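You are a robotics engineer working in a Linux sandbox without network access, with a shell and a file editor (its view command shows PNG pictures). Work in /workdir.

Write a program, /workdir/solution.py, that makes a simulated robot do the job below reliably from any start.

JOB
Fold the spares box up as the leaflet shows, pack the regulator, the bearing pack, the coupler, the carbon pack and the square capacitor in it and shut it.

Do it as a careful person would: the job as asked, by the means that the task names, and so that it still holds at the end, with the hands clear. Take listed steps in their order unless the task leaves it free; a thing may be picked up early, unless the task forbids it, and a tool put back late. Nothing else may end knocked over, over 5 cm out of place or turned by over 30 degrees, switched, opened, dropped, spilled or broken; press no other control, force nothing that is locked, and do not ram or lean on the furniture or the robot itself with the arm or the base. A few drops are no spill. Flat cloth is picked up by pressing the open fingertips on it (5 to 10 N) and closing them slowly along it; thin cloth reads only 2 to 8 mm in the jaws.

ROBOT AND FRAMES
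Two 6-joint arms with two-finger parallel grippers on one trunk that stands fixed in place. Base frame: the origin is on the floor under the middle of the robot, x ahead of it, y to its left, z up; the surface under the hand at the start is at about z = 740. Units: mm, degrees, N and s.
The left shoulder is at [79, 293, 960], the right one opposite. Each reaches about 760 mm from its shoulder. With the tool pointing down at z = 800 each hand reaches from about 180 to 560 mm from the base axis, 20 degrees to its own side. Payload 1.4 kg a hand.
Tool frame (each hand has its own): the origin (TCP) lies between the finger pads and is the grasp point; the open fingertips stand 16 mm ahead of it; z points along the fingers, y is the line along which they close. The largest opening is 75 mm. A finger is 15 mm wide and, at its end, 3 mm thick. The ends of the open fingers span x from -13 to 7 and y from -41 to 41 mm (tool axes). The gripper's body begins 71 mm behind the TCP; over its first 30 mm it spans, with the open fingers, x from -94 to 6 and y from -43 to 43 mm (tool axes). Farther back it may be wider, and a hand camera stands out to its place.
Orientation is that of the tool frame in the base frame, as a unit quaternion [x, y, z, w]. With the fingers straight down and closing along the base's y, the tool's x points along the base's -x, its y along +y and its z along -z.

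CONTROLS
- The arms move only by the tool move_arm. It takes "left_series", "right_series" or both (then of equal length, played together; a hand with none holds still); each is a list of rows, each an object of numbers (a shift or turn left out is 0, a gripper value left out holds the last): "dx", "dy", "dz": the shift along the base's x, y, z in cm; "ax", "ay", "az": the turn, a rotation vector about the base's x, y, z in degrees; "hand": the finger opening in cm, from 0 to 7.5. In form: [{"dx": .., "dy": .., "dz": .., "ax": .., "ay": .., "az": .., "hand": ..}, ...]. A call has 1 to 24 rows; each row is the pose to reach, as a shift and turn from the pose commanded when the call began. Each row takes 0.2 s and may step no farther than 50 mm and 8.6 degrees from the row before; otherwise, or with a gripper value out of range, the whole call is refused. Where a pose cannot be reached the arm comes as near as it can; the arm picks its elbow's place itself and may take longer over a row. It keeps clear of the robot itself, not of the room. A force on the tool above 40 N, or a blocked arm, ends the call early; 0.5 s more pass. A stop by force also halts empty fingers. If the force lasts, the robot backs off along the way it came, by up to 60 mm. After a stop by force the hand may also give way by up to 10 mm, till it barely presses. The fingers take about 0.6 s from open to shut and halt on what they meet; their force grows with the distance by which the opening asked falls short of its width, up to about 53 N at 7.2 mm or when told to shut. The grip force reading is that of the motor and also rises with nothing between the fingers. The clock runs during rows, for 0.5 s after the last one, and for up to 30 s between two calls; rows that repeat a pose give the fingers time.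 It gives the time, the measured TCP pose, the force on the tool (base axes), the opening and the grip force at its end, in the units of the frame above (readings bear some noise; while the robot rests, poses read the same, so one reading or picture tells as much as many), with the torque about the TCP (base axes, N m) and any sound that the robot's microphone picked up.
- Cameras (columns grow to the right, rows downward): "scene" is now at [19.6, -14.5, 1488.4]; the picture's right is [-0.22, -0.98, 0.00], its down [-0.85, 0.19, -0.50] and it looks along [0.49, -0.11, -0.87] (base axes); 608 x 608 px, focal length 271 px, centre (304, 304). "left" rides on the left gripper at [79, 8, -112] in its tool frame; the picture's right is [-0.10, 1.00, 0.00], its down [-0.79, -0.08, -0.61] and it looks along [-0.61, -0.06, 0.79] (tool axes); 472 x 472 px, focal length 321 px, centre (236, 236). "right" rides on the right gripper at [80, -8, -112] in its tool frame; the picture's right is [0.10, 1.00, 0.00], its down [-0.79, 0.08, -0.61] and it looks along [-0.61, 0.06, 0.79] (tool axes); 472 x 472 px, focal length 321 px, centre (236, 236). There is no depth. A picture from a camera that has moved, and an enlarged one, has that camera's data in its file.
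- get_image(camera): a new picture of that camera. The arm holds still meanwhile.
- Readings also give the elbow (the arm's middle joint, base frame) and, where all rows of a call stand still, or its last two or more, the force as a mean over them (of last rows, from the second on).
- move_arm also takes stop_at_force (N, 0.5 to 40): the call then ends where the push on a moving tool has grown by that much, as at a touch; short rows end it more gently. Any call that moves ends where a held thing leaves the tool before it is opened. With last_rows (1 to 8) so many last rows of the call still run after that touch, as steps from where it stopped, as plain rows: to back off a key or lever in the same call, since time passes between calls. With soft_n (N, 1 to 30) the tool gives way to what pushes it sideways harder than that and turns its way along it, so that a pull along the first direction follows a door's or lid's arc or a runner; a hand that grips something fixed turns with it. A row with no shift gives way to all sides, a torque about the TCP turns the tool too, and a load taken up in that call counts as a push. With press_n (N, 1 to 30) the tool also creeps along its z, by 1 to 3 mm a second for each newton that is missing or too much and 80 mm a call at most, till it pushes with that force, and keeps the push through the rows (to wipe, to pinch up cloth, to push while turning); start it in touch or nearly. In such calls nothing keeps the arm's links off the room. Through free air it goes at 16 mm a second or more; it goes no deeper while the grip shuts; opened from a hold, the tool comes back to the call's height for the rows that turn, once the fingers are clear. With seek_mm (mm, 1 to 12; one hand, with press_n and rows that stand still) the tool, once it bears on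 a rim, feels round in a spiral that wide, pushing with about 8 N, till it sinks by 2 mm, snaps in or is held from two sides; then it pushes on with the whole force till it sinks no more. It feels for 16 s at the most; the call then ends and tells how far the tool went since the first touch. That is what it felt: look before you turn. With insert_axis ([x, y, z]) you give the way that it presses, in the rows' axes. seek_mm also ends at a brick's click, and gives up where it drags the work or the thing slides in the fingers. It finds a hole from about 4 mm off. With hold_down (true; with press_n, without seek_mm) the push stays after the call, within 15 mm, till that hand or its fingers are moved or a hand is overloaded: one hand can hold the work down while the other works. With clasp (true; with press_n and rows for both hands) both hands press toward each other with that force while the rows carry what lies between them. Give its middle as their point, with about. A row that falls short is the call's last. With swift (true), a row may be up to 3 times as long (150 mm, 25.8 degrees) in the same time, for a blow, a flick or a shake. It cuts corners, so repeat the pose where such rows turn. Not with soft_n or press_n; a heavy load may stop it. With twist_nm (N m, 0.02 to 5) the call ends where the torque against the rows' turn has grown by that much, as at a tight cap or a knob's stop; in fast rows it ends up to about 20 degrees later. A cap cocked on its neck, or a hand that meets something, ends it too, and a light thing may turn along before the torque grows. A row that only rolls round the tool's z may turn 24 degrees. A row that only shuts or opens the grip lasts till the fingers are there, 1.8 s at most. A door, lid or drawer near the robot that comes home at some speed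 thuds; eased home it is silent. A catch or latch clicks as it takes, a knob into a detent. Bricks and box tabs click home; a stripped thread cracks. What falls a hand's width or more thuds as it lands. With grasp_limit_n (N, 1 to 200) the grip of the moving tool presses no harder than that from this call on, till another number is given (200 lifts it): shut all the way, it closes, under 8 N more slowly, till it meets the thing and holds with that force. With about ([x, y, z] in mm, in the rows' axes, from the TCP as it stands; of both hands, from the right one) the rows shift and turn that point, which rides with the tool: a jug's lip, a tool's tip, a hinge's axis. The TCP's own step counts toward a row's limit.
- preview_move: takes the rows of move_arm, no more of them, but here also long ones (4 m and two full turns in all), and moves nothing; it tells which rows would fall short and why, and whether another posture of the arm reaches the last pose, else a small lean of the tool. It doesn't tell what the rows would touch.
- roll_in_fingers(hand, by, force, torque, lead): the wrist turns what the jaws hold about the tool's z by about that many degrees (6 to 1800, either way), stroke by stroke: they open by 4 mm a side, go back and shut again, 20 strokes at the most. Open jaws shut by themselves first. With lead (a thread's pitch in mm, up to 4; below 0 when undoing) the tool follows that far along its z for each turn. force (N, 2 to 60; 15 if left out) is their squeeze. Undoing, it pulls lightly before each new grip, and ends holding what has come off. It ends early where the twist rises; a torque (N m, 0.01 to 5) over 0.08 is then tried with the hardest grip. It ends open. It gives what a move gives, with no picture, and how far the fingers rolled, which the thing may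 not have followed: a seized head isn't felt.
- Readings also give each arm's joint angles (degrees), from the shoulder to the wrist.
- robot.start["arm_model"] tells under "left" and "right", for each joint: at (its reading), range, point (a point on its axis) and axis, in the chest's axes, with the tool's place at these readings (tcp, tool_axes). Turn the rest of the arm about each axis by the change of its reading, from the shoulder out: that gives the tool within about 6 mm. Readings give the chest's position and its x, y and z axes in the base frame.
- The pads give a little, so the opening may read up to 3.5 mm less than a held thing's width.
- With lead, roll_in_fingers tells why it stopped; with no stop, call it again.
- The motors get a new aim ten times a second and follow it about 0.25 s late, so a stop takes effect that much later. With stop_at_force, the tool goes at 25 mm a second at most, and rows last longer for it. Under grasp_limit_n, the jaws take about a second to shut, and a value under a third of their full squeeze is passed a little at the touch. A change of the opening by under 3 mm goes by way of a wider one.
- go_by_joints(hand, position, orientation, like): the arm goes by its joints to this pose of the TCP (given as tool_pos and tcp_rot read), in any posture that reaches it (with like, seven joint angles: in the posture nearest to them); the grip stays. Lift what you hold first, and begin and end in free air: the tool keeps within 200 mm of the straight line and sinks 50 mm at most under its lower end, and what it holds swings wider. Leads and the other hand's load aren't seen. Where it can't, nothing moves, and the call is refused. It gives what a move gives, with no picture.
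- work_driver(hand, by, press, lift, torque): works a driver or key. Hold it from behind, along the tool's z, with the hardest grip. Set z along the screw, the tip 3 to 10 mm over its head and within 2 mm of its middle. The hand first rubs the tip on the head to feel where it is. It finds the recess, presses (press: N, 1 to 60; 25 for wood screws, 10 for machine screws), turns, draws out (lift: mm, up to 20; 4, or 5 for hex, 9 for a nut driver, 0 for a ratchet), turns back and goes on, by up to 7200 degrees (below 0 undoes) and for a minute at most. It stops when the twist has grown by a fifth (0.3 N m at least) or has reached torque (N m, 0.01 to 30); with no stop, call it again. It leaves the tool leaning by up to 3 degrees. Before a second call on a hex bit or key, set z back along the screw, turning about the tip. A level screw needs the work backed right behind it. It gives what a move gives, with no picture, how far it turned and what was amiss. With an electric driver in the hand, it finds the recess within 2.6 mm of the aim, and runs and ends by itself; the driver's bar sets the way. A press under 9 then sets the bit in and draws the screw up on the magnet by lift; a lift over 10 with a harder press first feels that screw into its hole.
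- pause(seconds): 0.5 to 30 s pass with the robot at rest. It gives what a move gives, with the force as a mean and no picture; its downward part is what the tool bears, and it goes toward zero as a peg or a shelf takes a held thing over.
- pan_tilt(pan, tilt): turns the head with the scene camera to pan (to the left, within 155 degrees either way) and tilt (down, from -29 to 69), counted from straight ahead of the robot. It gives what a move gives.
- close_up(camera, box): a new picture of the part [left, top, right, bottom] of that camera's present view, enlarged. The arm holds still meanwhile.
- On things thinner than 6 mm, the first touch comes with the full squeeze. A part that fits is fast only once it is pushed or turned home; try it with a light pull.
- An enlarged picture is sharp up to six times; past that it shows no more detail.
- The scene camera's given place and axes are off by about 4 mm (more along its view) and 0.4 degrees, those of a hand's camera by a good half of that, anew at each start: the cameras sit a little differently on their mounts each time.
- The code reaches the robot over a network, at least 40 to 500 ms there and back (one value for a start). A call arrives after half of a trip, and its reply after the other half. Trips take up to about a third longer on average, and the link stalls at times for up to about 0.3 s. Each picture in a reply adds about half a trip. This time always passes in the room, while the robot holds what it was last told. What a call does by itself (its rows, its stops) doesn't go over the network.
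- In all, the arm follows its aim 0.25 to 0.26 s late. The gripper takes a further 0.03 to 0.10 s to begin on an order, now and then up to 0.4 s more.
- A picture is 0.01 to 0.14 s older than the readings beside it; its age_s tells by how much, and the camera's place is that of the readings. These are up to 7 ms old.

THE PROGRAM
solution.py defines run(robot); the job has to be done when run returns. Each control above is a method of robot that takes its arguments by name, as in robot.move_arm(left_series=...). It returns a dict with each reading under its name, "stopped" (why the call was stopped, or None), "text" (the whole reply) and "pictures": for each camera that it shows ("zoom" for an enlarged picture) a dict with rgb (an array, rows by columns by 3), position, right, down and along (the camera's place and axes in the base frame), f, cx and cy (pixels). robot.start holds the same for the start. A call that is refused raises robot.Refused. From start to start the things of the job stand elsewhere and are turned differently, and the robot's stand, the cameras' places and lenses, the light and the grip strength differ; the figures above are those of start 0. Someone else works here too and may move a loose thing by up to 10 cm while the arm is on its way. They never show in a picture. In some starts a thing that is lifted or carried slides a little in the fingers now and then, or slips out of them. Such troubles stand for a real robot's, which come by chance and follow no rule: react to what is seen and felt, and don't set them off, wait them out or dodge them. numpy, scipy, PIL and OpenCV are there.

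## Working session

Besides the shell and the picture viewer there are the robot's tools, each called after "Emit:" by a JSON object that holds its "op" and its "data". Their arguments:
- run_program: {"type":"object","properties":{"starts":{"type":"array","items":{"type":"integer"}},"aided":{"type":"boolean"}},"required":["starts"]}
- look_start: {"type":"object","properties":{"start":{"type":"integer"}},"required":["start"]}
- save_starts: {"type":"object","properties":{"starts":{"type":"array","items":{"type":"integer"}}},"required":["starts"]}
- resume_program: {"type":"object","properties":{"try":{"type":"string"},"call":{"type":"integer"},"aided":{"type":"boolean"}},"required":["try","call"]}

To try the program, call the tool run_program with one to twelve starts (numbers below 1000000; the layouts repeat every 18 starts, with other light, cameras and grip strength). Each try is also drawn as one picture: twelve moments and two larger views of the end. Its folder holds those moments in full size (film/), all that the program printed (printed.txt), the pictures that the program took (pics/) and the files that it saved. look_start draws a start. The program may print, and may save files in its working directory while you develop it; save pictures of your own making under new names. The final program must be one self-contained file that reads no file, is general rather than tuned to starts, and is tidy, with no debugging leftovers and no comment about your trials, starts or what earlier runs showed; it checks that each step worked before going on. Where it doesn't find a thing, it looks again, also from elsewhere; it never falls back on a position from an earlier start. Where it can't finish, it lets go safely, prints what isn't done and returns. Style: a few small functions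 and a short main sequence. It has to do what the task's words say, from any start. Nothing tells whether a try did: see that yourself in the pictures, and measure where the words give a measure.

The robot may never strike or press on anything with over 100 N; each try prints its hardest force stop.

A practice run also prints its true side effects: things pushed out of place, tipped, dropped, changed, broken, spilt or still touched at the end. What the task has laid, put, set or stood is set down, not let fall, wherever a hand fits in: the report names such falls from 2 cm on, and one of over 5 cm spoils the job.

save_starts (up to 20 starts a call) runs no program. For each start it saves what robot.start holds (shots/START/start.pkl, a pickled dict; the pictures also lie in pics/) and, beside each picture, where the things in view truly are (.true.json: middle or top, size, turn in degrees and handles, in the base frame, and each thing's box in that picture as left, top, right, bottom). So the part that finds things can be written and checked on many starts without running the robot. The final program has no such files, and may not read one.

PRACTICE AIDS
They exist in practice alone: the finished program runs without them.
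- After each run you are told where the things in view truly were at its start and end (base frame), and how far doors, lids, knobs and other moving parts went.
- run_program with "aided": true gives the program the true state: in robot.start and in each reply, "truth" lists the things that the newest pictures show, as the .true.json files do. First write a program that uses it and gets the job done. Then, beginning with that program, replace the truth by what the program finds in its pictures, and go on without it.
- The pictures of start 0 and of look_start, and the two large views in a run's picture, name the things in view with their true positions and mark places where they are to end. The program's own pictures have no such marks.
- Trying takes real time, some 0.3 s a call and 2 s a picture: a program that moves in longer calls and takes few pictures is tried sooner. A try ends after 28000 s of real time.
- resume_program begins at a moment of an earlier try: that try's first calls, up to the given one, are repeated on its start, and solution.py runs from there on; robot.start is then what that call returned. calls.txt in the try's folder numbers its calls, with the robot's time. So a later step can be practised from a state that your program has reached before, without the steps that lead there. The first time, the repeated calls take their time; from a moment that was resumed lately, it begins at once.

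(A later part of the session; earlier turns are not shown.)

Emit:
{"op": "run_program", "data": {"starts": [61,62,81,83,89,86,57,56,59,69,66,58], "aided": true}}

```text
start 61: the program ran to its end; ended at 8096 s after 1638 calls; force stops 1, the hardest at 40 N; side effects: none; picture: runs/098_start61/film.png
truly, at the start (base frame, mm): spares box middle [286.0, -194.0, 741.0], turned 116.0 degrees; regulator middle [587.0, -215.0, 756.0], turned 161.0 degrees; spares box inside top [285.0, -195.0, 743.0], turned 116.0 degrees; bearing pack middle [478.0, 105.0, 749.0], turned -82.0 degrees; coupler middle [533.0, 18.0, 750.0], turned -125.0 degrees; carbon pack middle [401.0, 28.0, 750.0], turned 179.0 degrees; square capacitor middle [338.0, 58.0, 757.0], turned 3.0 degrees; spares box left side middle [337.0, -298.0, 741.0], turned to 0.0 degrees (shut 90.0, open 0.0); spares box front wall middle [381.0, -147.0, 741.0], turned to -0.0 degrees (shut 90.0, open 0.0); spares box left front ear middle [433.0, -250.0, 741.0], turned to -0.0 degrees (shut 90.0, open 0.0); spares box wall top middle [406.0, -135.0, 741.0], turned to -0.0 degrees (shut 90.0, open 0.0); spares box right front ear middle [332.0, -43.0, 741.0], turned to -0.0 degrees (shut 90.0, open 0.0); spares box inner wall middle [430.0, -123.0, 741.0], turned to 0.0 degrees (shut 90.0, open 0.0); spares box back wall middle [191.0, -240.0, 741.0], turned to -0.0 degrees (shut 90.0, open 0.0); spares box left back ear middle [242.0, -344.0, 741.0], turned to 0.0 degrees (shut 90.0, open 0.0); spares box right side middle [235.0, -90.0, 741.0], turned to 0.0 degrees (shut 90.0, open 0.0)
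truly, at the end (base frame, mm): spares box middle [212.0, -79.0, 741.0], turned 145.0 degrees; regulator middle [587.0, -215.0, 756.0], turned 161.0 degrees; spares box inside top [211.0, -80.0, 743.0], turned 145.0 degrees; bearing pack middle [431.0, 138.0, 749.0], turned -96.0 degrees; coupler middle [609.0, -23.0, 750.0], turned -99.0 degrees; carbon pack middle [631.0, -140.0, 750.0], turned -170.0 degrees; square capacitor middle [651.0, -257.0, 757.0], turned -94.0 degrees; leaflet middle [409.0, -455.0, 873.0], turned -138.0 degrees; spares box right front ear middle [196.0, 64.0, 765.0], turned to 0.3 degrees (shut 90.0, open 0.0); spares box inner wall middle [304.0, 53.0, 742.0], turned to -0.1 degrees (shut 90.0, open 0.0)
truly, parts that move: spares box left side turns from 90 (shut) to 0 (open) degrees: 0 at the start, 0 to 72.1 on the way, 12.3 at the end; spares box front wall turns from 90 (shut) to 0 (open) degrees: -0 at the start, -0 to 0.9 on the way, 0.2 at the end; spares box left front ear turns from 90 (shut) to 0 (open) degrees: -0 at the start, -0 to 0.5 on the way, 0.5 at the end; spares box wall top turns from 90 (shut) to 0 (open) degrees: -0 at the start, -0.1 to -0 on the way, -0.1 at the end; spares box right front ear turns from 90 (shut) to 0 (open) degrees: -0 at the start, -10.2 to 0.5 on the way, 0.3 at the end; spares box inner wall turns from 90 (shut) to 0 (open) degrees: 0 at the start, -0.1 to 0 on the way, -0.1 at the end; spares box back wall turns from 90 (shut) to 0 (open) degrees: -0 at the start, -0 to 0.6 on the way, 0 at the end; spares box left back ear turns from 90 (shut) to 0 (open) degrees: 0 at the start, 0 to 0.6 on the way, 0.3 at the end
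END fold_sides cpu 2804

start 62: the program ran to its end; ended at 3051 s after 1212 calls; force stops 2, the hardest at 40 N; side effects: none; picture: runs/098_start62/film.png
truly, at the start (base frame, mm): spares box middle [359.0, -240.0, 741.0], turned 143.0 degrees; regulator middle [460.0, 32.0, 756.0], turned -64.0 degrees; spares box inside top [358.0, -242.0, 743.0], turned 143.0 degrees; bearing pack middle [530.0, -60.0, 749.0], turned 123.0 degrees; coupler middle [645.0, -119.0, 750.0], turned -136.0 degrees; carbon pack middle [618.0, 67.0, 750.0], turned 40.0 degrees; square capacitor middle [667.0, -9.0, 757.0], turned 34.0 degrees; spares box right side middle [266.0, -171.0, 741.0], turned to 0.0 degrees (shut 90.0, open 0.0); spares box front wall middle [422.0, -155.0, 741.0], turned to -0.0 degrees (shut 90.0, open 0.0); spares box back wall middle [296.0, -325.0, 741.0], turned to -0.0 degrees (shut 90.0, open 0.0); spares box wall top middle [438.0, -133.0, 741.0], turned to -0.0 degrees (shut 90.0, open 0.0); spares box right front ear middle [330.0, -85.0, 741.0], turned to -0.0 degrees (shut 90.0, open 0.0); spares box right back ear middle [203.0, -255.0, 741.0], turned to 0.0 degrees (shut 90.0, open 0.0); spares box left side middle [452.0, -309.0, 741.0], turned to 0.0 degrees (shut 90.0, open 0.0); spares box inner wall middle [455.0, -112.0, 741.0], turned to 0.0 degrees (shut 90.0, open 0.0); spares box left front ear middle [516.0, -223.0, 741.0], turned to -0.0 degrees (shut 90.0, open 0.0)
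truly, at the end (base frame, mm): spares box middle [486.0, -74.0, 741.0], turned 27.0 degrees; regulator middle [430.0, -58.0, 759.0], turned -153.0 degrees; spares box inside top [485.0, -73.0, 743.0], turned 27.0 degrees; bearing pack middle [461.0, -117.0, 752.0], turned 28.0 degrees; coupler middle [488.0, -59.0, 753.0], turned -139.0 degrees; carbon pack middle [541.0, -75.0, 753.0], turned -62.0 degrees; square capacitor middle [510.0, -9.0, 760.0], turned 27.0 degrees; yellow pole coil middle [172.0, -616.0, 755.0], turned -140.0 degrees; red pole coil middle [234.0, -678.0, 755.0], turned -144.0 degrees; blue pole coil middle [117.0, -671.0, 755.0], turned -129.0 degrees; leaflet middle [551.0, -478.0, 873.0], turned -130.0 degrees
truly, parts that move: spares box right side turns from 90 (shut) to 0 (open) degrees: 0 at the start, 0 to 138.6 on the way, 89.5 at the end; spares box front wall turns from 90 (shut) to 0 (open) degrees: -0 at the start, -0.1 to 90.8 on the way, 89.4 at the end; spares box back wall turns from 90 (shut) to 0 (open) degrees: -0 at the start, -1.7 to 90.5 on the way, 87.6 at the end; spares box wall top turns from 90 (shut) to 0 (open) degrees: -0 at the start, -0.1 to 109.9 on the way, 85.1 at the end; spares box right front ear turns from 90 (shut) to 0 (open) degrees: -0 at the start, -8.5 to 151.9 on the way, 89.6 at the end; spares box right back ear turns from 90 (shut) to 0 (open) degrees: 0 at the start, -8.5 to 151.1 on the way, 90 at the end; spares box left side turns from 90 (shut) to 0 (open) degrees: 0 at the start, 0 to 138.5 on the way, 89.7 at the end; spares box inner wall turns from 90 (shut) to 0 (open) degrees: 0 at the start, 0 to 98.3 on the way, 94 at the end
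DONE cpu 244

start 81: the program ran to its end; ended at 2628 s after 1122 calls; force stops 0; side effects: none; picture: runs/098_start81/film.png
truly, at the start (base frame, mm): spares box middle [270.0, -163.0, 741.0], turned 172.0 degrees; regulator middle [673.0, -111.0, 756.0], turned -20.0 degrees; spares box inside top [269.0, -165.0, 743.0], turned 172.0 degrees; bearing pack middle [558.0, -21.0, 749.0], turned 1.0 degrees; coupler middle [499.0, -57.0, 750.0], turned 131.0 degrees; carbon pack middle [686.0, 62.0, 750.0], turned -29.0 degrees; square capacitor middle [516.0, 206.0, 757.0], turned 76.0 degrees; spares box inner wall middle [293.0, -5.0, 741.0], turned to 0.0 degrees (shut 90.0, open 0.0); spares box wall top middle [289.0, -31.0, 741.0], turned to -0.0 degrees (shut 90.0, open 0.0); spares box left side middle [384.0, -180.0, 741.0], turned to 0.0 degrees (shut 90.0, open 0.0); spares box front wall middle [285.0, -59.0, 741.0], turned to -0.0 degrees (shut 90.0, open 0.0); spares box back wall middle [254.0, -268.0, 741.0], turned to -0.0 degrees (shut 90.0, open 0.0); spares box left back ear middle [369.0, -284.0, 741.0], turned to 0.0 degrees (shut 90.0, open 0.0); spares box left front ear middle [399.0, -74.0, 741.0], turned to -0.0 degrees (shut 90.0, open 0.0); spares box lid middle [240.0, -367.0, 741.0], turned to 0.0 degrees (shut 90.0, open 0.0); spares box left lid wing middle [344.0, -386.0, 741.0], turned to 0.0 degrees (shut 90.0, open 0.0)
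truly, at the end (base frame, mm): spares box middle [420.0, -37.0, 741.0], turned 146.0 degrees; regulator middle [433.0, -98.0, 759.0], turned 56.0 degrees; spares box inside top [419.0, -38.0, 743.0], turned 146.0 degrees; bearing pack middle [466.0, -30.0, 752.0], turned -125.0 degrees; coupler middle [510.0, 43.0, 750.0], turned -70.0 degrees; carbon pack middle [704.0, 89.0, 750.0], turned -34.0 degrees; square capacitor middle [517.0, 219.0, 750.0], turned 64.0 degrees; spares box lid flap middle [272.0, -256.0, 841.0], turned to 71.3 degrees (shut 90.0, open 0.0); yellow pole coil middle [101.0, -545.0, 755.0], turned -140.0 degrees; red pole coil middle [164.0, -607.0, 755.0], turned -144.0 degrees; spares box left lid wing middle [383.0, -243.0, 809.0], turned to 98.1 degrees (shut 90.0, open 0.0); yellow pole coil middle [226.0, -669.0, 755.0], turned -135.0 degrees; blue pole coil middle [46.0, -600.0, 755.0], turned -129.0 degrees; spares box lid middle [311.0, -199.0, 791.0], turned to -1.6 degrees (shut 90.0, open 0.0); red pole coil middle [108.0, -662.0, 755.0], turned -127.0 degrees; spares box right side middle [344.0, 14.0, 766.0], turned to 90.0 degrees (shut 90.0, open 0.0)
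truly, parts that move: spares box inner wall turns from 90 (shut) to 0 (open) degrees: 0 at the start, 0 to 109.1 on the way, 91.6 at the end; spares box wall top turns from 90 (shut) to 0 (open) degrees: -0 at the start, -0.1 to 107.4 on the way, 87.5 at the end; spares box left side turns from 90 (shut) to 0 (open) degrees: 0 at the start, 0 to 139.7 on the way, 89.5 at the end; spares box front wall turns from 90 (shut) to 0 (open) degrees: -0 at the start, -0.1 to 91.2 on the way, 89.4 at the end; spares box back wall turns from 90 (shut) to 0 (open) degrees: -0 at the start, -1.7 to 65.9 on the way, 24.5 at the end; spares box left back ear turns from 90 (shut) to 0 (open) degrees: 0 at the start, -7.7 to 154.6 on the way, 85.7 at the end; spares box left front ear turns from 90 (shut) to 0 (open) degrees: -0 at the start, -7.5 to 155.6 on the way, 89.6 at the end; spares box lid turns from 90 (shut) to 0 (open) degrees: 0 at the start, -2.7 to 1.7 on the way, -1.6 at the end
END pack_parts cpu 284

start 83: the program ran to its end; ended at 2470 s after 1112 calls; force stops 0; side effects: none; picture: runs/098_start83/film.png
truly, at the start (base frame, mm): spares box middle [426.0, -128.0, 741.0], turned 157.0 degrees; regulator middle [594.0, -36.0, 758.0], turned -60.0 degrees; spares box inside top [426.0, -130.0, 743.0], turned 157.0 degrees; bearing pack middle [527.0, 163.0, 749.0], turned 126.0 degrees; coupler middle [687.0, 18.0, 750.0], turned -49.0 degrees; carbon pack middle [639.0, -129.0, 750.0], turned 124.0 degrees; square capacitor middle [619.0, 102.0, 757.0], turned -25.0 degrees; spares box right side middle [320.0, -83.0, 741.0], turned to -0.0 degrees (shut 90.0, open 0.0); spares box right back ear middle [279.0, -180.0, 741.0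], turned to 0.0 degrees (shut 90.0, open 0.0); spares box back wall middle [385.0, -226.0, 741.0], turned to -0.0 degrees (shut 90.0, open 0.0); spares box right front ear middle [362.0, 16.0, 741.0], turned to -0.0 degrees (shut 90.0, open 0.0); spares box right lid wing middle [248.0, -280.0, 741.0], turned to 0.0 degrees (shut 90.0, open 0.0); spares box front wall middle [468.0, -31.0, 741.0], turned to -0.0 degrees (shut 90.0, open 0.0); spares box lid middle [346.0, -318.0, 741.0], turned to 0.0 degrees (shut 90.0, open 0.0); spares box wall top middle [478.0, -6.0, 741.0], turned to 0.0 degrees (shut 90.0, open 0.0); spares box left side middle [533.0, -173.0, 741.0], turned to -0.0 degrees (shut 90.0, open 0.0)
truly, at the end (base frame, mm): spares box middle [359.0, -155.0, 741.0], turned 7.0 degrees; regulator middle [313.0, -119.0, 759.0], turned 7.0 degrees; spares box inside top [359.0, -153.0, 743.0], turned 7.0 degrees; bearing pack middle [318.0, -188.0, 752.0], turned 7.0 degrees; coupler middle [364.0, -153.0, 753.0], turned -130.0 degrees; carbon pack middle [402.0, -183.0, 753.0], turned 97.0 degrees; square capacitor middle [403.0, -103.0, 760.0], turned -83.0 degrees; yellow pole coil middle [137.0, -580.0, 755.0], turned -140.0 degrees; red pole coil middle [199.0, -643.0, 755.0], turned -144.0 degrees; spares box left front ear middle [307.0, -240.0, 765.0], turned to 89.6 degrees (shut 90.0, open 0.0); spares box wall top middle [368.0, -233.0, 790.0], turned to 85.9 degrees (shut 90.0, open 0.0); blue pole coil middle [81.0, -635.0, 755.0], turned -129.0 degrees; spares box front wall middle [369.0, -236.0, 766.0], turned to 89.4 degrees (shut 90.0, open 0.0); spares box inner wall middle [368.0, -229.0, 766.0], turned to 93.2 degrees (shut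 90.0, open 0.0); spares box lid flap middle [367.0, -224.0, 763.0], turned to 84.8 degrees (shut 90.0, open 0.0); red pole coil middle [144.0, -698.0, 755.0], turned -127.0 degrees
truly, parts that move: spares box right side turns from 90 (shut) to 0 (open) degrees: -0 at the start, -0 to 140.7 on the way, 89.7 at the end; spares box right back ear turns from 90 (shut) to 0 (open) degrees: 0 at the start, -12.9 to 157.1 on the way, 89.4 at the end; spares box back wall turns from 90 (shut) to 0 (open) degrees: -0 at the start, -1.9 to 90.5 on the way, 87.5 at the end; spares box right front ear turns from 90 (shut) to 0 (open) degrees: -0 at the start, -12.9 to 160.9 on the way, 89.6 at the end; spares box right lid wing turns from 90 (shut) to 0 (open) degrees: 0 at the start, 0 to 158.9 on the way, 93.3 at the end; spares box front wall turns from 90 (shut) to 0 (open) degrees: -0 at the start, -0 to 91.9 on the way, 89.4 at the end; spares box lid turns from 90 (shut) to 0 (open) degrees: 0 at the start, -4 to 94.9 on the way, 94.9 at the end; spares box wall top turns from 90 (shut) to 0 (open) degrees: 0 at the start, 0 to 109.2 on the way, 85.9 at the end
DONE cpu 217

start 89: the program ran to its end; ended at 2175 s after 985 calls; force stops 1, the hardest at 40 N; side effects: none; picture: runs/098_start89/film.png
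truly, at the start (base frame, mm): spares box middle [384.0, -181.0, 741.0], turned 141.0 degrees; regulator middle [672.0, 33.0, 756.0], turned -40.0 degrees; spares box inside top [383.0, -182.0, 743.0], turned 141.0 degrees; bearing pack middle [467.0, 43.0, 749.0], turned 160.0 degrees; coupler middle [583.0, -45.0, 750.0], turned 137.0 degrees; carbon pack middle [682.0, -113.0, 750.0], turned -57.0 degrees; square capacitor middle [349.0, 13.0, 757.0], turned -161.0 degrees; spares box back wall middle [317.0, -263.0, 741.0], turned to -0.0 degrees (shut 90.0, open 0.0); spares box right back ear middle [228.0, -189.0, 741.0], turned to 0.0 degrees (shut 90.0, open 0.0); spares box right side middle [294.0, -108.0, 741.0], turned to 0.0 degrees (shut 90.0, open 0.0); spares box right front ear middle [363.0, -25.0, 741.0], turned to -0.0 degrees (shut 90.0, open 0.0); spares box left back ear middle [406.0, -335.0, 741.0], turned to 0.0 degrees (shut 90.0, open 0.0); spares box lid middle [253.0, -340.0, 741.0], turned to 0.0 degrees (shut 90.0, open 0.0); spares box left side middle [473.0, -254.0, 741.0], turned to 0.0 degrees (shut 90.0, open 0.0); spares box front wall middle [451.0, -99.0, 741.0], turned to -0.0 degrees (shut 90.0, open 0.0); spares box right lid wing middle [170.0, -276.0, 741.0], turned to 0.0 degrees (shut 90.0, open 0.0)
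truly, at the end (base frame, mm): spares box middle [405.0, -39.0, 741.0], turned 167.0 degrees; spares box inside top [404.0, -40.0, 743.0], turned 167.0 degrees; carbon pack middle [369.0, 5.0, 753.0], turned 78.0 degrees; yellow pole coil middle [101.0, -616.0, 755.0], turned -140.0 degrees; red pole coil middle [164.0, -678.0, 755.0], turned -144.0 degrees; spares box wall top middle [422.0, 38.0, 790.0], turned to 83.4 degrees (shut 90.0, open 0.0)
truly, parts that move: spares box back wall turns from 90 (shut) to 0 (open) degrees: -0 at the start, -1.5 to 90.5 on the way, 87.6 at the end; spares box right back ear turns from 90 (shut) to 0 (open) degrees: 0 at the start, -9.5 to 162.9 on the way, 89.4 at the end; spares box right side turns from 90 (shut) to 0 (open) degrees: 0 at the start, 0 to 139.1 on the way, 90.4 at the end; spares box right front ear turns from 90 (shut) to 0 (open) degrees: -0 at the start, -9.6 to 166 on the way, 89.6 at the end; spares box left back ear turns from 90 (shut) to 0 (open) degrees: 0 at the start, -2.3 to 152.3 on the way, 89.4 at the end; spares box lid turns from 90 (shut) to 0 (open) degrees: 0 at the start, -2.3 to 94.9 on the way, 94.9 at the end; spares box left side turns from 90 (shut) to 0 (open) degrees: 0 at the start, 0 to 135.5 on the way, 89.7 at the end; spares box front wall turns from 90 (shut) to 0 (open) degrees: -0 at the start, -0 to 91.3 on the way, 89.4 at the end
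DONE cpu 189

start 86: the program ran to its end; ended at 3312 s after 1473 calls; force stops 1, the hardest at 40 N; side effects: none; picture: runs/098_start86/film.png
truly, at the start (base frame, mm): spares box middle [300.0, -248.0, 741.0], turned 145.0 degrees; regulator middle [441.0, 86.0, 756.0], turned 101.0 degrees; spares box inside top [299.0, -250.0, 743.0], turned 145.0 degrees; bearing pack middle [506.0, 18.0, 749.0], turned -5.0 degrees; coupler middle [531.0, 113.0, 750.0], turned -92.0 degrees; carbon pack middle [675.0, -10.0, 750.0], turned 106.0 degrees; square capacitor middle [539.0, -152.0, 757.0], turned 40.0 degrees; spares box front wall middle [361.0, -162.0, 741.0], turned to -0.0 degrees (shut 90.0, open 0.0); spares box wall top middle [377.0, -139.0, 741.0], turned to -0.0 degrees (shut 90.0, open 0.0); spares box inner wall middle [392.0, -117.0, 741.0], turned to 0.0 degrees (shut 90.0, open 0.0); spares box left front ear middle [456.0, -227.0, 741.0], turned to -0.0 degrees (shut 90.0, open 0.0); spares box left side middle [394.0, -315.0, 741.0], turned to 0.0 degrees (shut 90.0, open 0.0); spares box right front ear middle [268.0, -94.0, 741.0], turned to -0.0 degrees (shut 90.0, open 0.0); spares box right side middle [205.0, -181.0, 741.0], turned to 0.0 degrees (shut 90.0, open 0.0); spares box back wall middle [239.0, -334.0, 741.0], turned to -0.0 degrees (shut 90.0, open 0.0); spares box left back ear middle [333.0, -401.0, 741.0], turned to 0.0 degrees (shut 90.0, open 0.0)
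truly, at the end (base frame, mm): spares box middle [463.0, -132.0, 741.0], turned 117.0 degrees; regulator middle [528.0, -166.0, 759.0], turned 22.0 degrees; spares box inside top [462.0, -133.0, 743.0], turned 117.0 degrees; bearing pack middle [481.0, -165.0, 763.0], turned 82.0 degrees; coupler middle [459.0, -129.0, 753.0], turned 93.0 degrees; carbon pack middle [675.0, -10.0, 750.0], turned 106.0 degrees; square capacitor middle [360.0, -472.0, 757.0], turned -99.0 degrees; spares box lid flap middle [227.0, -250.0, 838.0], turned to 76.6 degrees (shut 90.0, open 0.0); spares box left lid wing middle [330.0, -295.0, 808.0], turned to 92.2 degrees (shut 90.0, open 0.0); spares box lid middle [287.0, -220.0, 790.0], turned to -1.8 degrees (shut 90.0, open 0.0); yellow pole coil middle [101.0, -616.0, 755.0], turned -140.0 degrees; spares box right lid wing middle [253.0, -142.0, 808.0], turned to 96.5 degrees (shut 90.0, open 0.0)
truly, parts that move: spares box front wall turns from 90 (shut) to 0 (open) degrees: -0 at the start, -0.1 to 91.3 on the way, 89.4 at the end; spares box wall top turns from 90 (shut) to 0 (open) degrees: -0 at the start, -0.1 to 107.6 on the way, 84.2 at the end; spares box inner wall turns from 90 (shut) to 0 (open) degrees: 0 at the start, 0 to 111.2 on the way, 94.9 at the end; spares box left front ear turns from 90 (shut) to 0 (open) degrees: -0 at the start, -6.3 to 147.8 on the way, 89.6 at the end; spares box left side turns from 90 (shut) to 0 (open) degrees: 0 at the start, 0 to 138.8 on the way, 88.8 at the end; spares box right front ear turns from 90 (shut) to 0 (open) degrees: -0 at the start, -7.8 to 155.9 on the way, 89.6 at the end; spares box right side turns from 90 (shut) to 0 (open) degrees: 0 at the start, 0 to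 138.3 on the way, 89 at the end; spares box back wall turns from 90 (shut) to 0 (open) degrees: -0 at the start, -1.8 to 67.6 on the way, 23.8 at the end
END pack_parts cpu 352

start 57: the program ran to its end; ended at 2872 s after 1187 calls; force stops 2, the hardest at 40 N; side effects: none; picture: runs/098_start57/film.png
truly, at the start (base frame, mm): spares box middle [325.0, -72.0, 741.0], turned 146.0 degrees; regulator middle [578.0, -85.0, 756.0], turned 69.0 degrees; spares box inside top [324.0, -74.0, 743.0], turned 146.0 degrees; bearing pack middle [466.0, 173.0, 749.0], turned 76.0 degrees; coupler middle [389.0, 74.0, 753.0], turned 165.0 degrees; carbon pack middle [714.0, -15.0, 750.0], turned -122.0 degrees; square capacitor middle [571.0, 58.0, 757.0], turned -144.0 degrees; spares box right front ear middle [290.0, 82.0, 741.0], turned to -0.0 degrees (shut 90.0, open 0.0); spares box back wall middle [265.0, -159.0, 741.0], turned to -0.0 degrees (shut 90.0, open 0.0); spares box left side middle [420.0, -138.0, 741.0], turned to -0.0 degrees (shut 90.0, open 0.0); spares box left back ear middle [360.0, -224.0, 741.0], turned to 0.0 degrees (shut 90.0, open 0.0); spares box inner wall middle [415.0, 60.0, 741.0], turned to 0.0 degrees (shut 90.0, open 0.0); spares box wall top middle [400.0, 38.0, 741.0], turned to 0.0 degrees (shut 90.0, open 0.0); spares box front wall middle [384.0, 15.0, 741.0], turned to -0.0 degrees (shut 90.0, open 0.0); spares box right side middle [229.0, -7.0, 741.0], turned to 0.0 degrees (shut 90.0, open 0.0); spares box lid middle [208.0, -242.0, 741.0], turned to 0.0 degrees (shut 90.0, open 0.0)
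truly, at the end (base frame, mm): spares box middle [526.0, -37.0, 741.0], turned 26.0 degrees; regulator middle [468.0, -19.0, 759.0], turned 25.0 degrees; spares box inside top [525.0, -35.0, 743.0], turned 26.0 degrees; bearing pack middle [501.0, -85.0, 752.0], turned -154.0 degrees; coupler middle [530.0, -31.0, 753.0], turned -52.0 degrees; carbon pack middle [582.0, -47.0, 753.0], turned 117.0 degrees; square capacitor middle [550.0, 24.0, 760.0], turned -154.0 degrees; leaflet middle [439.0, -407.0, 873.0], turned -135.0 degrees; yellow pole coil middle [101.0, -545.0, 755.0], turned -140.0 degrees; red pole coil middle [164.0, -607.0, 755.0], turned -144.0 degrees; yellow pole coil middle [226.0, -669.0, 755.0], turned -135.0 degrees; blue pole coil middle [46.0, -600.0, 755.0], turned -129.0 degrees; red pole coil middle [108.0, -662.0, 755.0], turned -127.0 degrees
truly, parts that move: spares box right front ear turns from 90 (shut) to 0 (open) degrees: -0 at the start, -14.8 to 162.5 on the way, 89.6 at the end; spares box back wall turns from 90 (shut) to 0 (open) degrees: -0 at the start, -1.7 to 90.5 on the way, 87.5 at the end; spares box left side turns from 90 (shut) to 0 (open) degrees: -0 at the start, -0 to 143.3 on the way, 89.6 at the end; spares box left back ear turns from 90 (shut) to 0 (open) degrees: 0 at the start, -15.5 to 151.1 on the way, 89.4 at the end; spares box inner wall turns from 90 (shut) to 0 (open) degrees: 0 at the start, -0.1 to 108.4 on the way, 98.7 at the end; spares box wall top turns from 90 (shut) to 0 (open) degrees: 0 at the start, -0.1 to 100.1 on the way, 80.4 at the end; spares box front wall turns from 90 (shut) to 0 (open) degrees: -0 at the start, -0.1 to 90.9 on the way, 89.5 at the end; spares box right side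 turns from 90 (shut) to 0 (open) degrees: 0 at the start, 0 to 141.6 on the way, 90.4 at the end
DONE cpu 248

start 56: the program ran to its end; ended at 2349 s after 934 calls; force stops 0; side effects: none; picture: runs/098_start56/film.png
truly, at the start (base frame, mm): spares box middle [343.0, -84.0, 741.0], turned 141.0 degrees; regulator middle [463.0, 138.0, 756.0], turned 114.0 degrees; spares box inside top [342.0, -85.0, 743.0], turned 141.0 degrees; bearing pack middle [611.0, -112.0, 749.0], turned -46.0 degrees; coupler middle [500.0, -18.0, 753.0], turned 96.0 degrees; carbon pack middle [565.0, 58.0, 750.0], turned 173.0 degrees; square capacitor middle [655.0, -41.0, 757.0], turned -104.0 degrees; spares box right front ear middle [321.0, 72.0, 741.0], turned to -0.0 degrees (shut 90.0, open 0.0); spares box back wall middle [277.0, -166.0, 741.0], turned to -0.0 degrees (shut 90.0, open 0.0); spares box right side middle [253.0, -11.0, 741.0], turned to -0.0 degrees (shut 90.0, open 0.0); spares box left back ear middle [368.0, -238.0, 741.0], turned to 0.0 degrees (shut 90.0, open 0.0); spares box wall top middle [427.0, 20.0, 741.0], turned to 0.0 degrees (shut 90.0, open 0.0); spares box inner wall middle [444.0, 41.0, 741.0], turned to 0.0 degrees (shut 90.0, open 0.0); spares box front wall middle [410.0, -1.0, 741.0], turned to -0.0 degrees (shut 90.0, open 0.0); spares box right back ear middle [188.0, -94.0, 741.0], turned to 0.0 degrees (shut 90.0, open 0.0); spares box left side middle [434.0, -156.0, 741.0], turned to 0.0 degrees (shut 90.0, open 0.0)
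truly, at the end (base frame, mm): spares box middle [332.0, -104.0, 741.0], turned 6.0 degrees; regulator middle [528.0, 112.0, 756.0], turned 114.0 degrees; spares box inside top [331.0, -102.0, 743.0], turned 6.0 degrees; bearing pack middle [335.0, -442.0, 749.0], turned -176.0 degrees; coupler middle [656.0, -183.0, 750.0], turned 109.0 degrees; carbon pack middle [474.0, 171.0, 750.0], turned -131.0 degrees; square capacitor middle [257.0, -461.0, 757.0], turned 106.0 degrees; spares box lid flap middle [302.0, 197.0, 741.0], turned to -0.0 degrees (shut 90.0, open 0.0); yellow pole coil middle [66.0, -580.0, 755.0], turned -140.0 degrees; spares box inner wall middle [347.0, -256.0, 773.0], turned to -0.0 degrees (shut 90.0, open 0.0); red pole coil middle [128.0, -643.0, 755.0], turned -144.0 degrees; leaflet middle [528.0, -448.0, 873.0], turned -121.0 degrees; spares box lid middle [311.0, 102.0, 742.0], turned to -0.0 degrees (shut 90.0, open 0.0); spares box wall top middle [344.0, -232.0, 762.0], turned to 0.5 degrees (shut 90.0, open 0.0); spares box left front ear middle [274.0, -190.0, 769.0], turned to 86.5 degrees (shut 90.0, open 0.0); spares box left lid wing middle [206.0, 94.0, 742.0], turned to 0.2 degrees (shut 90.0, open 0.0)
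truly, parts that move: spares box right front ear turns from 90 (shut) to 0 (open) degrees: -0 at the start, -3.9 to 164.7 on the way, 90.7 at the end; spares box back wall turns from 90 (shut) to 0 (open) degrees: -0 at the start, -1.8 to 0.3 on the way, 0 at the end; spares box right side turns from 90 (shut) to 0 (open) degrees: -0 at the start, -0 to 137.3 on the way, 81.1 at the end; spares box left back ear turns from 90 (shut) to 0 (open) degrees: 0 at the start, -10.4 to 152.7 on the way, 84.3 at the end; spares box wall top turns from 90 (shut) to 0 (open) degrees: 0 at the start, -0.1 to 1.1 on the way, 0.5 at the end; spares box inner wall turns from 90 (shut) to 0 (open) degrees: 0 at the start, -0.1 to 0 on the way, -0 at the end; spares box front wall turns from 90 (shut) to 0 (open) degrees: -0 at the start, -0.1 to 50.8 on the way, 23.8 at the end; spares box right back ear turns from 90 (shut) to 0 (open) degrees: 0 at the start, -4.1 to 155.7 on the way, 87.2 at the end
END fold_front cpu 284

start 59: the program ran to its end; ended at 2313 s after 961 calls; force stops 0; side effects: none; picture: runs/098_start59/film.png
truly, at the start (base frame, mm): spares box middle [293.0, -178.0, 741.0], turned 105.0 degrees; regulator middle [404.0, 62.0, 756.0], turned 53.0 degrees; spares box inside top [291.0, -178.0, 743.0], turned 105.0 degrees; bearing pack middle [528.0, -106.0, 749.0], turned 90.0 degrees; coupler middle [483.0, 199.0, 750.0], turned -28.0 degrees; carbon pack middle [524.0, 20.0, 750.0], turned -108.0 degrees; square capacitor middle [629.0, 114.0, 757.0], turned 180.0 degrees; spares box right side middle [264.0, -66.0, 741.0], turned to 0.0 degrees (shut 90.0, open 0.0); spares box right front ear middle [368.0, -39.0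, 741.0], turned to -0.0 degrees (shut 90.0, open 0.0); spares box front wall middle [395.0, -151.0, 741.0], turned to -0.0 degrees (shut 90.0, open 0.0); spares box wall top middle [422.0, -144.0, 741.0], turned to -0.0 degrees (shut 90.0, open 0.0); spares box back wall middle [191.0, -205.0, 741.0], turned to -0.0 degrees (shut 90.0, open 0.0); spares box inner wall middle [448.0, -137.0, 741.0], turned to 0.0 degrees (shut 90.0, open 0.0); spares box left side middle [322.0, -290.0, 741.0], turned to 0.0 degrees (shut 90.0, open 0.0); spares box left front ear middle [426.0, -262.0, 741.0], turned to -0.0 degrees (shut 90.0, open 0.0); spares box left back ear middle [221.0, -316.0, 741.0], turned to 0.0 degrees (shut 90.0, open 0.0)
truly, at the end (base frame, mm): spares box middle [380.0, 4.0, 741.0], turned 167.0 degrees; spares box inside top [380.0, 2.0, 743.0], turned 167.0 degrees; yellow pole coil middle [101.0, -545.0, 755.0], turned -140.0 degrees; red pole coil middle [164.0, -607.0, 755.0], turned -144.0 degrees; spares box wall top middle [397.0, 80.0, 790.0], turned to 81.2 degrees (shut 90.0, open 0.0); yellow pole coil middle [226.0, -669.0, 755.0], turned -135.0 degrees; blue pole coil middle [46.0, -600.0, 755.0], turned -129.0 degrees; spares box front wall middle [398.0, 84.0, 766.0], turned to 89.5 degrees (shut 90.0, open 0.0); spares box inner wall middle [396.0, 77.0, 767.0], turned to 97.9 degrees (shut 90.0, open 0.0); red pole coil middle [108.0, -662.0, 755.0], turned -127.0 degrees; spares box lid flap middle [395.0, 72.0, 763.0], turned to 84.8 degrees (shut 90.0, open 0.0); spares box right side middle [291.0, 24.0, 766.0], turned to 89.8 degrees (shut 90.0, open 0.0); spares box right lid wing middle [297.0, 18.0, 768.0], turned to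 98.4 degrees (shut 90.0, open 0.0)
truly, parts that move: spares box right side turns from 90 (shut) to 0 (open) degrees: 0 at the start, 0 to 136.2 on the way, 89.8 at the end; spares box right front ear turns from 90 (shut) to 0 (open) degrees: -0 at the start, -3.5 to 155.2 on the way, 89.6 at the end; spares box front wall turns from 90 (shut) to 0 (open) degrees: -0 at the start, -0.1 to 90.6 on the way, 89.5 at the end; spares box wall top turns from 90 (shut) to 0 (open) degrees: -0 at the start, -0 to 112.9 on the way, 81.2 at the end; spares box back wall turns from 90 (shut) to 0 (open) degrees: -0 at the start, -1.5 to 90.5 on the way, 87.6 at the end; spares box inner wall turns from 90 (shut) to 0 (open) degrees: 0 at the start, 0 to 110.6 on the way, 97.9 at the end; spares box left side turns from 90 (shut) to 0 (open) degrees: 0 at the start, 0 to 142.7 on the way, 89.7 at the end; spares box left front ear turns from 90 (shut) to 0 (open) degrees: -0 at the start, -13.7 to 151.8 on the way, 89.6 at the end
DONE cpu 247

start 69: the program ran to its end; ended at 2783 s after 1259 calls; force stops 3, the hardest at 40 N; side effects: none; picture: runs/098_start69/film.png
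truly, at the start (base frame, mm): spares box middle [415.0, -277.0, 741.0], turned 136.0 degrees; regulator middle [663.0, 3.0, 756.0], turned -107.0 degrees; spares box inside top [414.0, -279.0, 743.0], turned 136.0 degrees; bearing pack middle [489.0, -28.0, 749.0], turned -41.0 degrees; coupler middle [594.0, -128.0, 750.0], turned -36.0 degrees; carbon pack middle [523.0, 70.0, 750.0], turned 176.0 degrees; square capacitor middle [723.0, -107.0, 757.0], turned -56.0 degrees; spares box right side middle [331.0, -198.0, 741.0], turned to 0.0 degrees (shut 90.0, open 0.0); spares box right front ear middle [405.0, -120.0, 741.0], turned to -0.0 degrees (shut 90.0, open 0.0); spares box right back ear middle [259.0, -274.0, 741.0], turned to 0.0 degrees (shut 90.0, open 0.0); spares box front wall middle [488.0, -201.0, 741.0], turned to -0.0 degrees (shut 90.0, open 0.0); spares box back wall middle [342.0, -354.0, 741.0], turned to -0.0 degrees (shut 90.0, open 0.0); spares box wall top middle [507.0, -181.0, 741.0], turned to -0.0 degrees (shut 90.0, open 0.0); spares box inner wall middle [525.0, -161.0, 741.0], turned to 0.0 degrees (shut 90.0, open 0.0); spares box right lid wing middle [194.0, -357.0, 741.0], turned to 0.0 degrees (shut 90.0, open 0.0); spares box left side middle [499.0, -357.0, 741.0], turned to 0.0 degrees (shut 90.0, open 0.0)
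truly, at the end (base frame, mm): spares box middle [356.0, -118.0, 741.0], turned 5.0 degrees; regulator middle [313.0, -87.0, 759.0], turned -86.0 degrees; spares box inside top [356.0, -116.0, 743.0], turned 5.0 degrees; bearing pack middle [308.0, -153.0, 752.0], turned -81.0 degrees; coupler middle [357.0, -124.0, 753.0], turned 53.0 degrees; carbon pack middle [403.0, -148.0, 753.0], turned 94.0 degrees; square capacitor middle [403.0, -76.0, 760.0], turned 3.0 degrees; yellow pole coil middle [137.0, -580.0, 755.0], turned -140.0 degrees; red pole coil middle [199.0, -643.0, 755.0], turned -144.0 degrees; blue pole coil middle [81.0, -635.0, 755.0], turned -129.0 degrees; spares box left front ear middle [301.0, -201.0, 765.0], turned to 89.6 degrees (shut 90.0, open 0.0); spares box wall top middle [363.0, -196.0, 790.0], turned to 83.4 degrees (shut 90.0, open 0.0); red pole coil middle [144.0, -698.0, 755.0], turned -127.0 degrees; yellow pole coil middle [261.0, -705.0, 755.0], turned -135.0 degrees
truly, parts that move: spares box right side turns from 90 (shut) to 0 (open) degrees: 0 at the start, 0 to 144.5 on the way, 89.5 at the end; spares box right front ear turns from 90 (shut) to 0 (open) degrees: -0 at the start, -23.3 to 152.6 on the way, 89.6 at the end; spares box right back ear turns from 90 (shut) to 0 (open) degrees: 0 at the start, -23.3 to 162.2 on the way, 89.5 at the end; spares box front wall turns from 90 (shut) to 0 (open) degrees: -0 at the start, -0.1 to 91.5 on the way, 89.4 at the end; spares box back wall turns from 90 (shut) to 0 (open) degrees: -0 at the start, -1.9 to 90.5 on the way, 89.1 at the end; spares box wall top turns from 90 (shut) to 0 (open) degrees: -0 at the start, -0.1 to 111.4 on the way, 83.4 at the end; spares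 box inner wall turns from 90 (shut) to 0 (open) degrees: 0 at the start, -0.1 to 98.8 on the way, 95.7 at the end; spares box right lid wing turns from 90 (shut) to 0 (open) degrees: 0 at the start, 0 to 161.4 on the way, 95.1 at the end
DONE cpu 297

start 66: the program ran to its end; ended at 25 s after 27 calls; force stops 0; side effects: none; picture: runs/098_start66/film.png
truly, at the start (base frame, mm): spares box middle [421.0, -156.0, 741.0], turned 153.0 degrees; regulator middle [669.0, -109.0, 756.0], turned -48.0 degrees; spares box inside top [420.0, -157.0, 743.0], turned 153.0 degrees; bearing pack middle [592.0, 174.0, 749.0], turned 11.0 degrees; coupler middle [712.0, -67.0, 750.0], turned 134.0 degrees; carbon pack middle [556.0, 54.0, 750.0], turned 9.0 degrees; square capacitor middle [629.0, 18.0, 757.0], turned -178.0 degrees; spares box right front ear middle [367.0, -8.0, 741.0], turned to -0.0 degrees (shut 90.0, open 0.0); spares box right back ear middle [270.0, -197.0, 741.0], turned to 0.0 degrees (shut 90.0, open 0.0); spares box right side middle [318.0, -103.0, 741.0], turned to 0.0 degrees (shut 90.0, open 0.0); spares box back wall middle [373.0, -250.0, 741.0], turned to -0.0 degrees (shut 90.0, open 0.0); spares box right lid wing middle [232.0, -294.0, 741.0], turned to 0.0 degrees (shut 90.0, open 0.0); spares box inner wall middle [494.0, -13.0, 741.0], turned to 0.0 degrees (shut 90.0, open 0.0); spares box wall top middle [482.0, -37.0, 741.0], turned to -0.0 degrees (shut 90.0, open 0.0); spares box front wall middle [469.0, -62.0, 741.0], turned to -0.0 degrees (shut 90.0, open 0.0); spares box lid middle [327.0, -339.0, 741.0], turned to 0.0 degrees (shut 90.0, open 0.0)
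truly, at the end (base frame, mm): spares box middle [421.0, -156.0, 741.0], turned 153.0 degrees; regulator middle [669.0, -109.0, 756.0], turned -48.0 degrees; spares box inside top [420.0, -157.0, 743.0], turned 153.0 degrees; bearing pack middle [592.0, 174.0, 749.0], turned 11.0 degrees; coupler middle [712.0, -67.0, 750.0], turned 134.0 degrees; carbon pack middle [556.0, 54.0, 750.0], turned 9.0 degrees; square capacitor middle [629.0, 18.0, 757.0], turned -178.0 degrees; spares box lid flap middle [283.0, -425.0, 741.0], turned to 0.0 degrees (shut 90.0, open 0.0); yellow pole coil middle [207.0, -580.0, 755.0], turned -140.0 degrees; spares box right lid wing middle [232.0, -294.0, 741.0], turned to 0.0 degrees (shut 90.0, open 0.0); spares box lid middle [327.0, -339.0, 741.0], turned to 0.0 degrees (shut 90.0, open 0.0); blue pole coil middle [152.0, -635.0, 755.0], turned -129.0 degrees; red pole coil middle [270.0, -643.0, 755.0], turned -144.0 degrees; spares box left lid wing middle [419.0, -390.0, 741.0], turned to 0.0 degrees (shut 90.0, open 0.0); red pole coil middle [214.0, -698.0, 755.0], turned -127.0 degrees
truly, parts that move: spares box right front ear turns from 90 (shut) to 0 (open) degrees: -0 at the start, -0 to -0 on the way, -0 at the end; spares box right back ear turns from 90 (shut) to 0 (open) degrees: 0 at the start, 0 to 0 on the way, 0 at the end; spares box right side turns from 90 (shut) to 0 (open) degrees: 0 at the start, 0 to 0 on the way, 0 at the end; spares box back wall turns from 90 (shut) to 0 (open) degrees: -0 at the start, -0 to -0 on the way, -0 at the end; spares box right lid wing turns from 90 (shut) to 0 (open) degrees: 0 at the start, 0 to 0 on the way, 0 at the end; spares box inner wall turns from 90 (shut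) to 0 (open) degrees: 0 at the start, 0 to 0 on the way, 0 at the end; spares box wall top turns from 90 (shut) to 0 (open) degrees: -0 at the start, -0 to -0 on the way, -0 at the end; spares box front wall turns from 90 (shut) to 0 (open) degrees: -0 at the start, -0 to -0 on the way, -0 at the end
END survey cpu 12

start 58: the program ran to its end; ended at 2431 s after 1106 calls; force stops 2, the hardest at 40 N; side effects: none; picture: runs/098_start58/film.png
truly, at the start (base frame, mm): spares box middle [413.0, -227.0, 742.0], turned 134.0 degrees; regulator middle [464.0, 95.0, 756.0], turned -163.0 degrees; spares box inside top [412.0, -228.0, 743.0], turned 134.0 degrees; bearing pack middle [489.0, -71.0, 752.0], turned 68.0 degrees; coupler middle [539.0, 155.0, 750.0], turned 140.0 degrees; carbon pack middle [628.0, -97.0, 750.0], turned 116.0 degrees; square capacitor middle [524.0, 46.0, 757.0], turned -17.0 degrees; spares box right side middle [333.0, -144.0, 741.0], turned to 0.0 degrees (shut 90.0, open 0.0); spares box right back ear middle [257.0, -217.0, 741.0], turned to 0.0 degrees (shut 90.0, open 0.0); spares box right front ear middle [410.0, -69.0, 742.0], turned to 0.0 degrees (shut 90.0, open 0.0); spares box back wall middle [336.0, -300.0, 741.0], turned to 0.0 degrees (shut 90.0, open 0.0); spares box right lid wing middle [189.0, -296.0, 741.0], turned to 0.0 degrees (shut 90.0, open 0.0); spares box front wall middle [489.0, -154.0, 741.0], turned to -0.0 degrees (shut 90.0, open 0.0); spares box wall top middle [509.0, -135.0, 741.0], turned to 0.0 degrees (shut 90.0, open 0.0); spares box lid middle [264.0, -370.0, 741.0], turned to 0.0 degrees (shut 90.0, open 0.0); spares box inner wall middle [528.0, -116.0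, 741.0], turned to 0.0 degrees (shut 90.0, open 0.0)
truly, at the end (base frame, mm): spares box middle [437.0, -127.0, 741.0], turned 14.0 degrees; regulator middle [375.0, -98.0, 759.0], turned 98.0 degrees; spares box inside top [437.0, -125.0, 743.0], turned 14.0 degrees; bearing pack middle [398.0, -166.0, 752.0], turned 16.0 degrees; coupler middle [437.0, -118.0, 753.0], turned 15.0 degrees; carbon pack middle [486.0, -150.0, 753.0], turned 10.0 degrees; square capacitor middle [473.0, -70.0, 760.0], turned -74.0 degrees; yellow pole coil middle [66.0, -580.0, 755.0], turned -140.0 degrees; red pole coil middle [128.0, -643.0, 755.0], turned -144.0 degrees; yellow pole coil middle [191.0, -705.0, 755.0], turned -135.0 degrees
truly, parts that move: spares box right side turns from 90 (shut) to 0 (open) degrees: 0 at the start, 0 to 141.4 on the way, 89.1 at the end; spares box right back ear turns from 90 (shut) to 0 (open) degrees: 0 at the start, -14.3 to 159.9 on the way, 89.4 at the end; spares box right front ear turns from 90 (shut) to 0 (open) degrees: 0 at the start, -14.3 to 152.5 on the way, 89.6 at the end; spares box back wall turns from 90 (shut) to 0 (open) degrees: 0 at the start, -3 to 90.5 on the way, 87.8 at the end; spares box right lid wing turns from 90 (shut) to 0 (open) degrees: 0 at the start, 0 to 157.5 on the way, 93.7 at the end; spares box front wall turns from 90 (shut) to 0 (open) degrees: -0 at the start, -0.1 to 91.1 on the way, 89.4 at the end; spares box wall top turns from 90 (shut) to 0 (open) degrees: 0 at the start, 0 to 116.6 on the way, 87.7 at the end; spares box lid turns from 90 (shut) to 0 (open) degrees: 0 at the start, -2.8 to 94.6 on the way, 94.6 at the end
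DONE cpu 216
```

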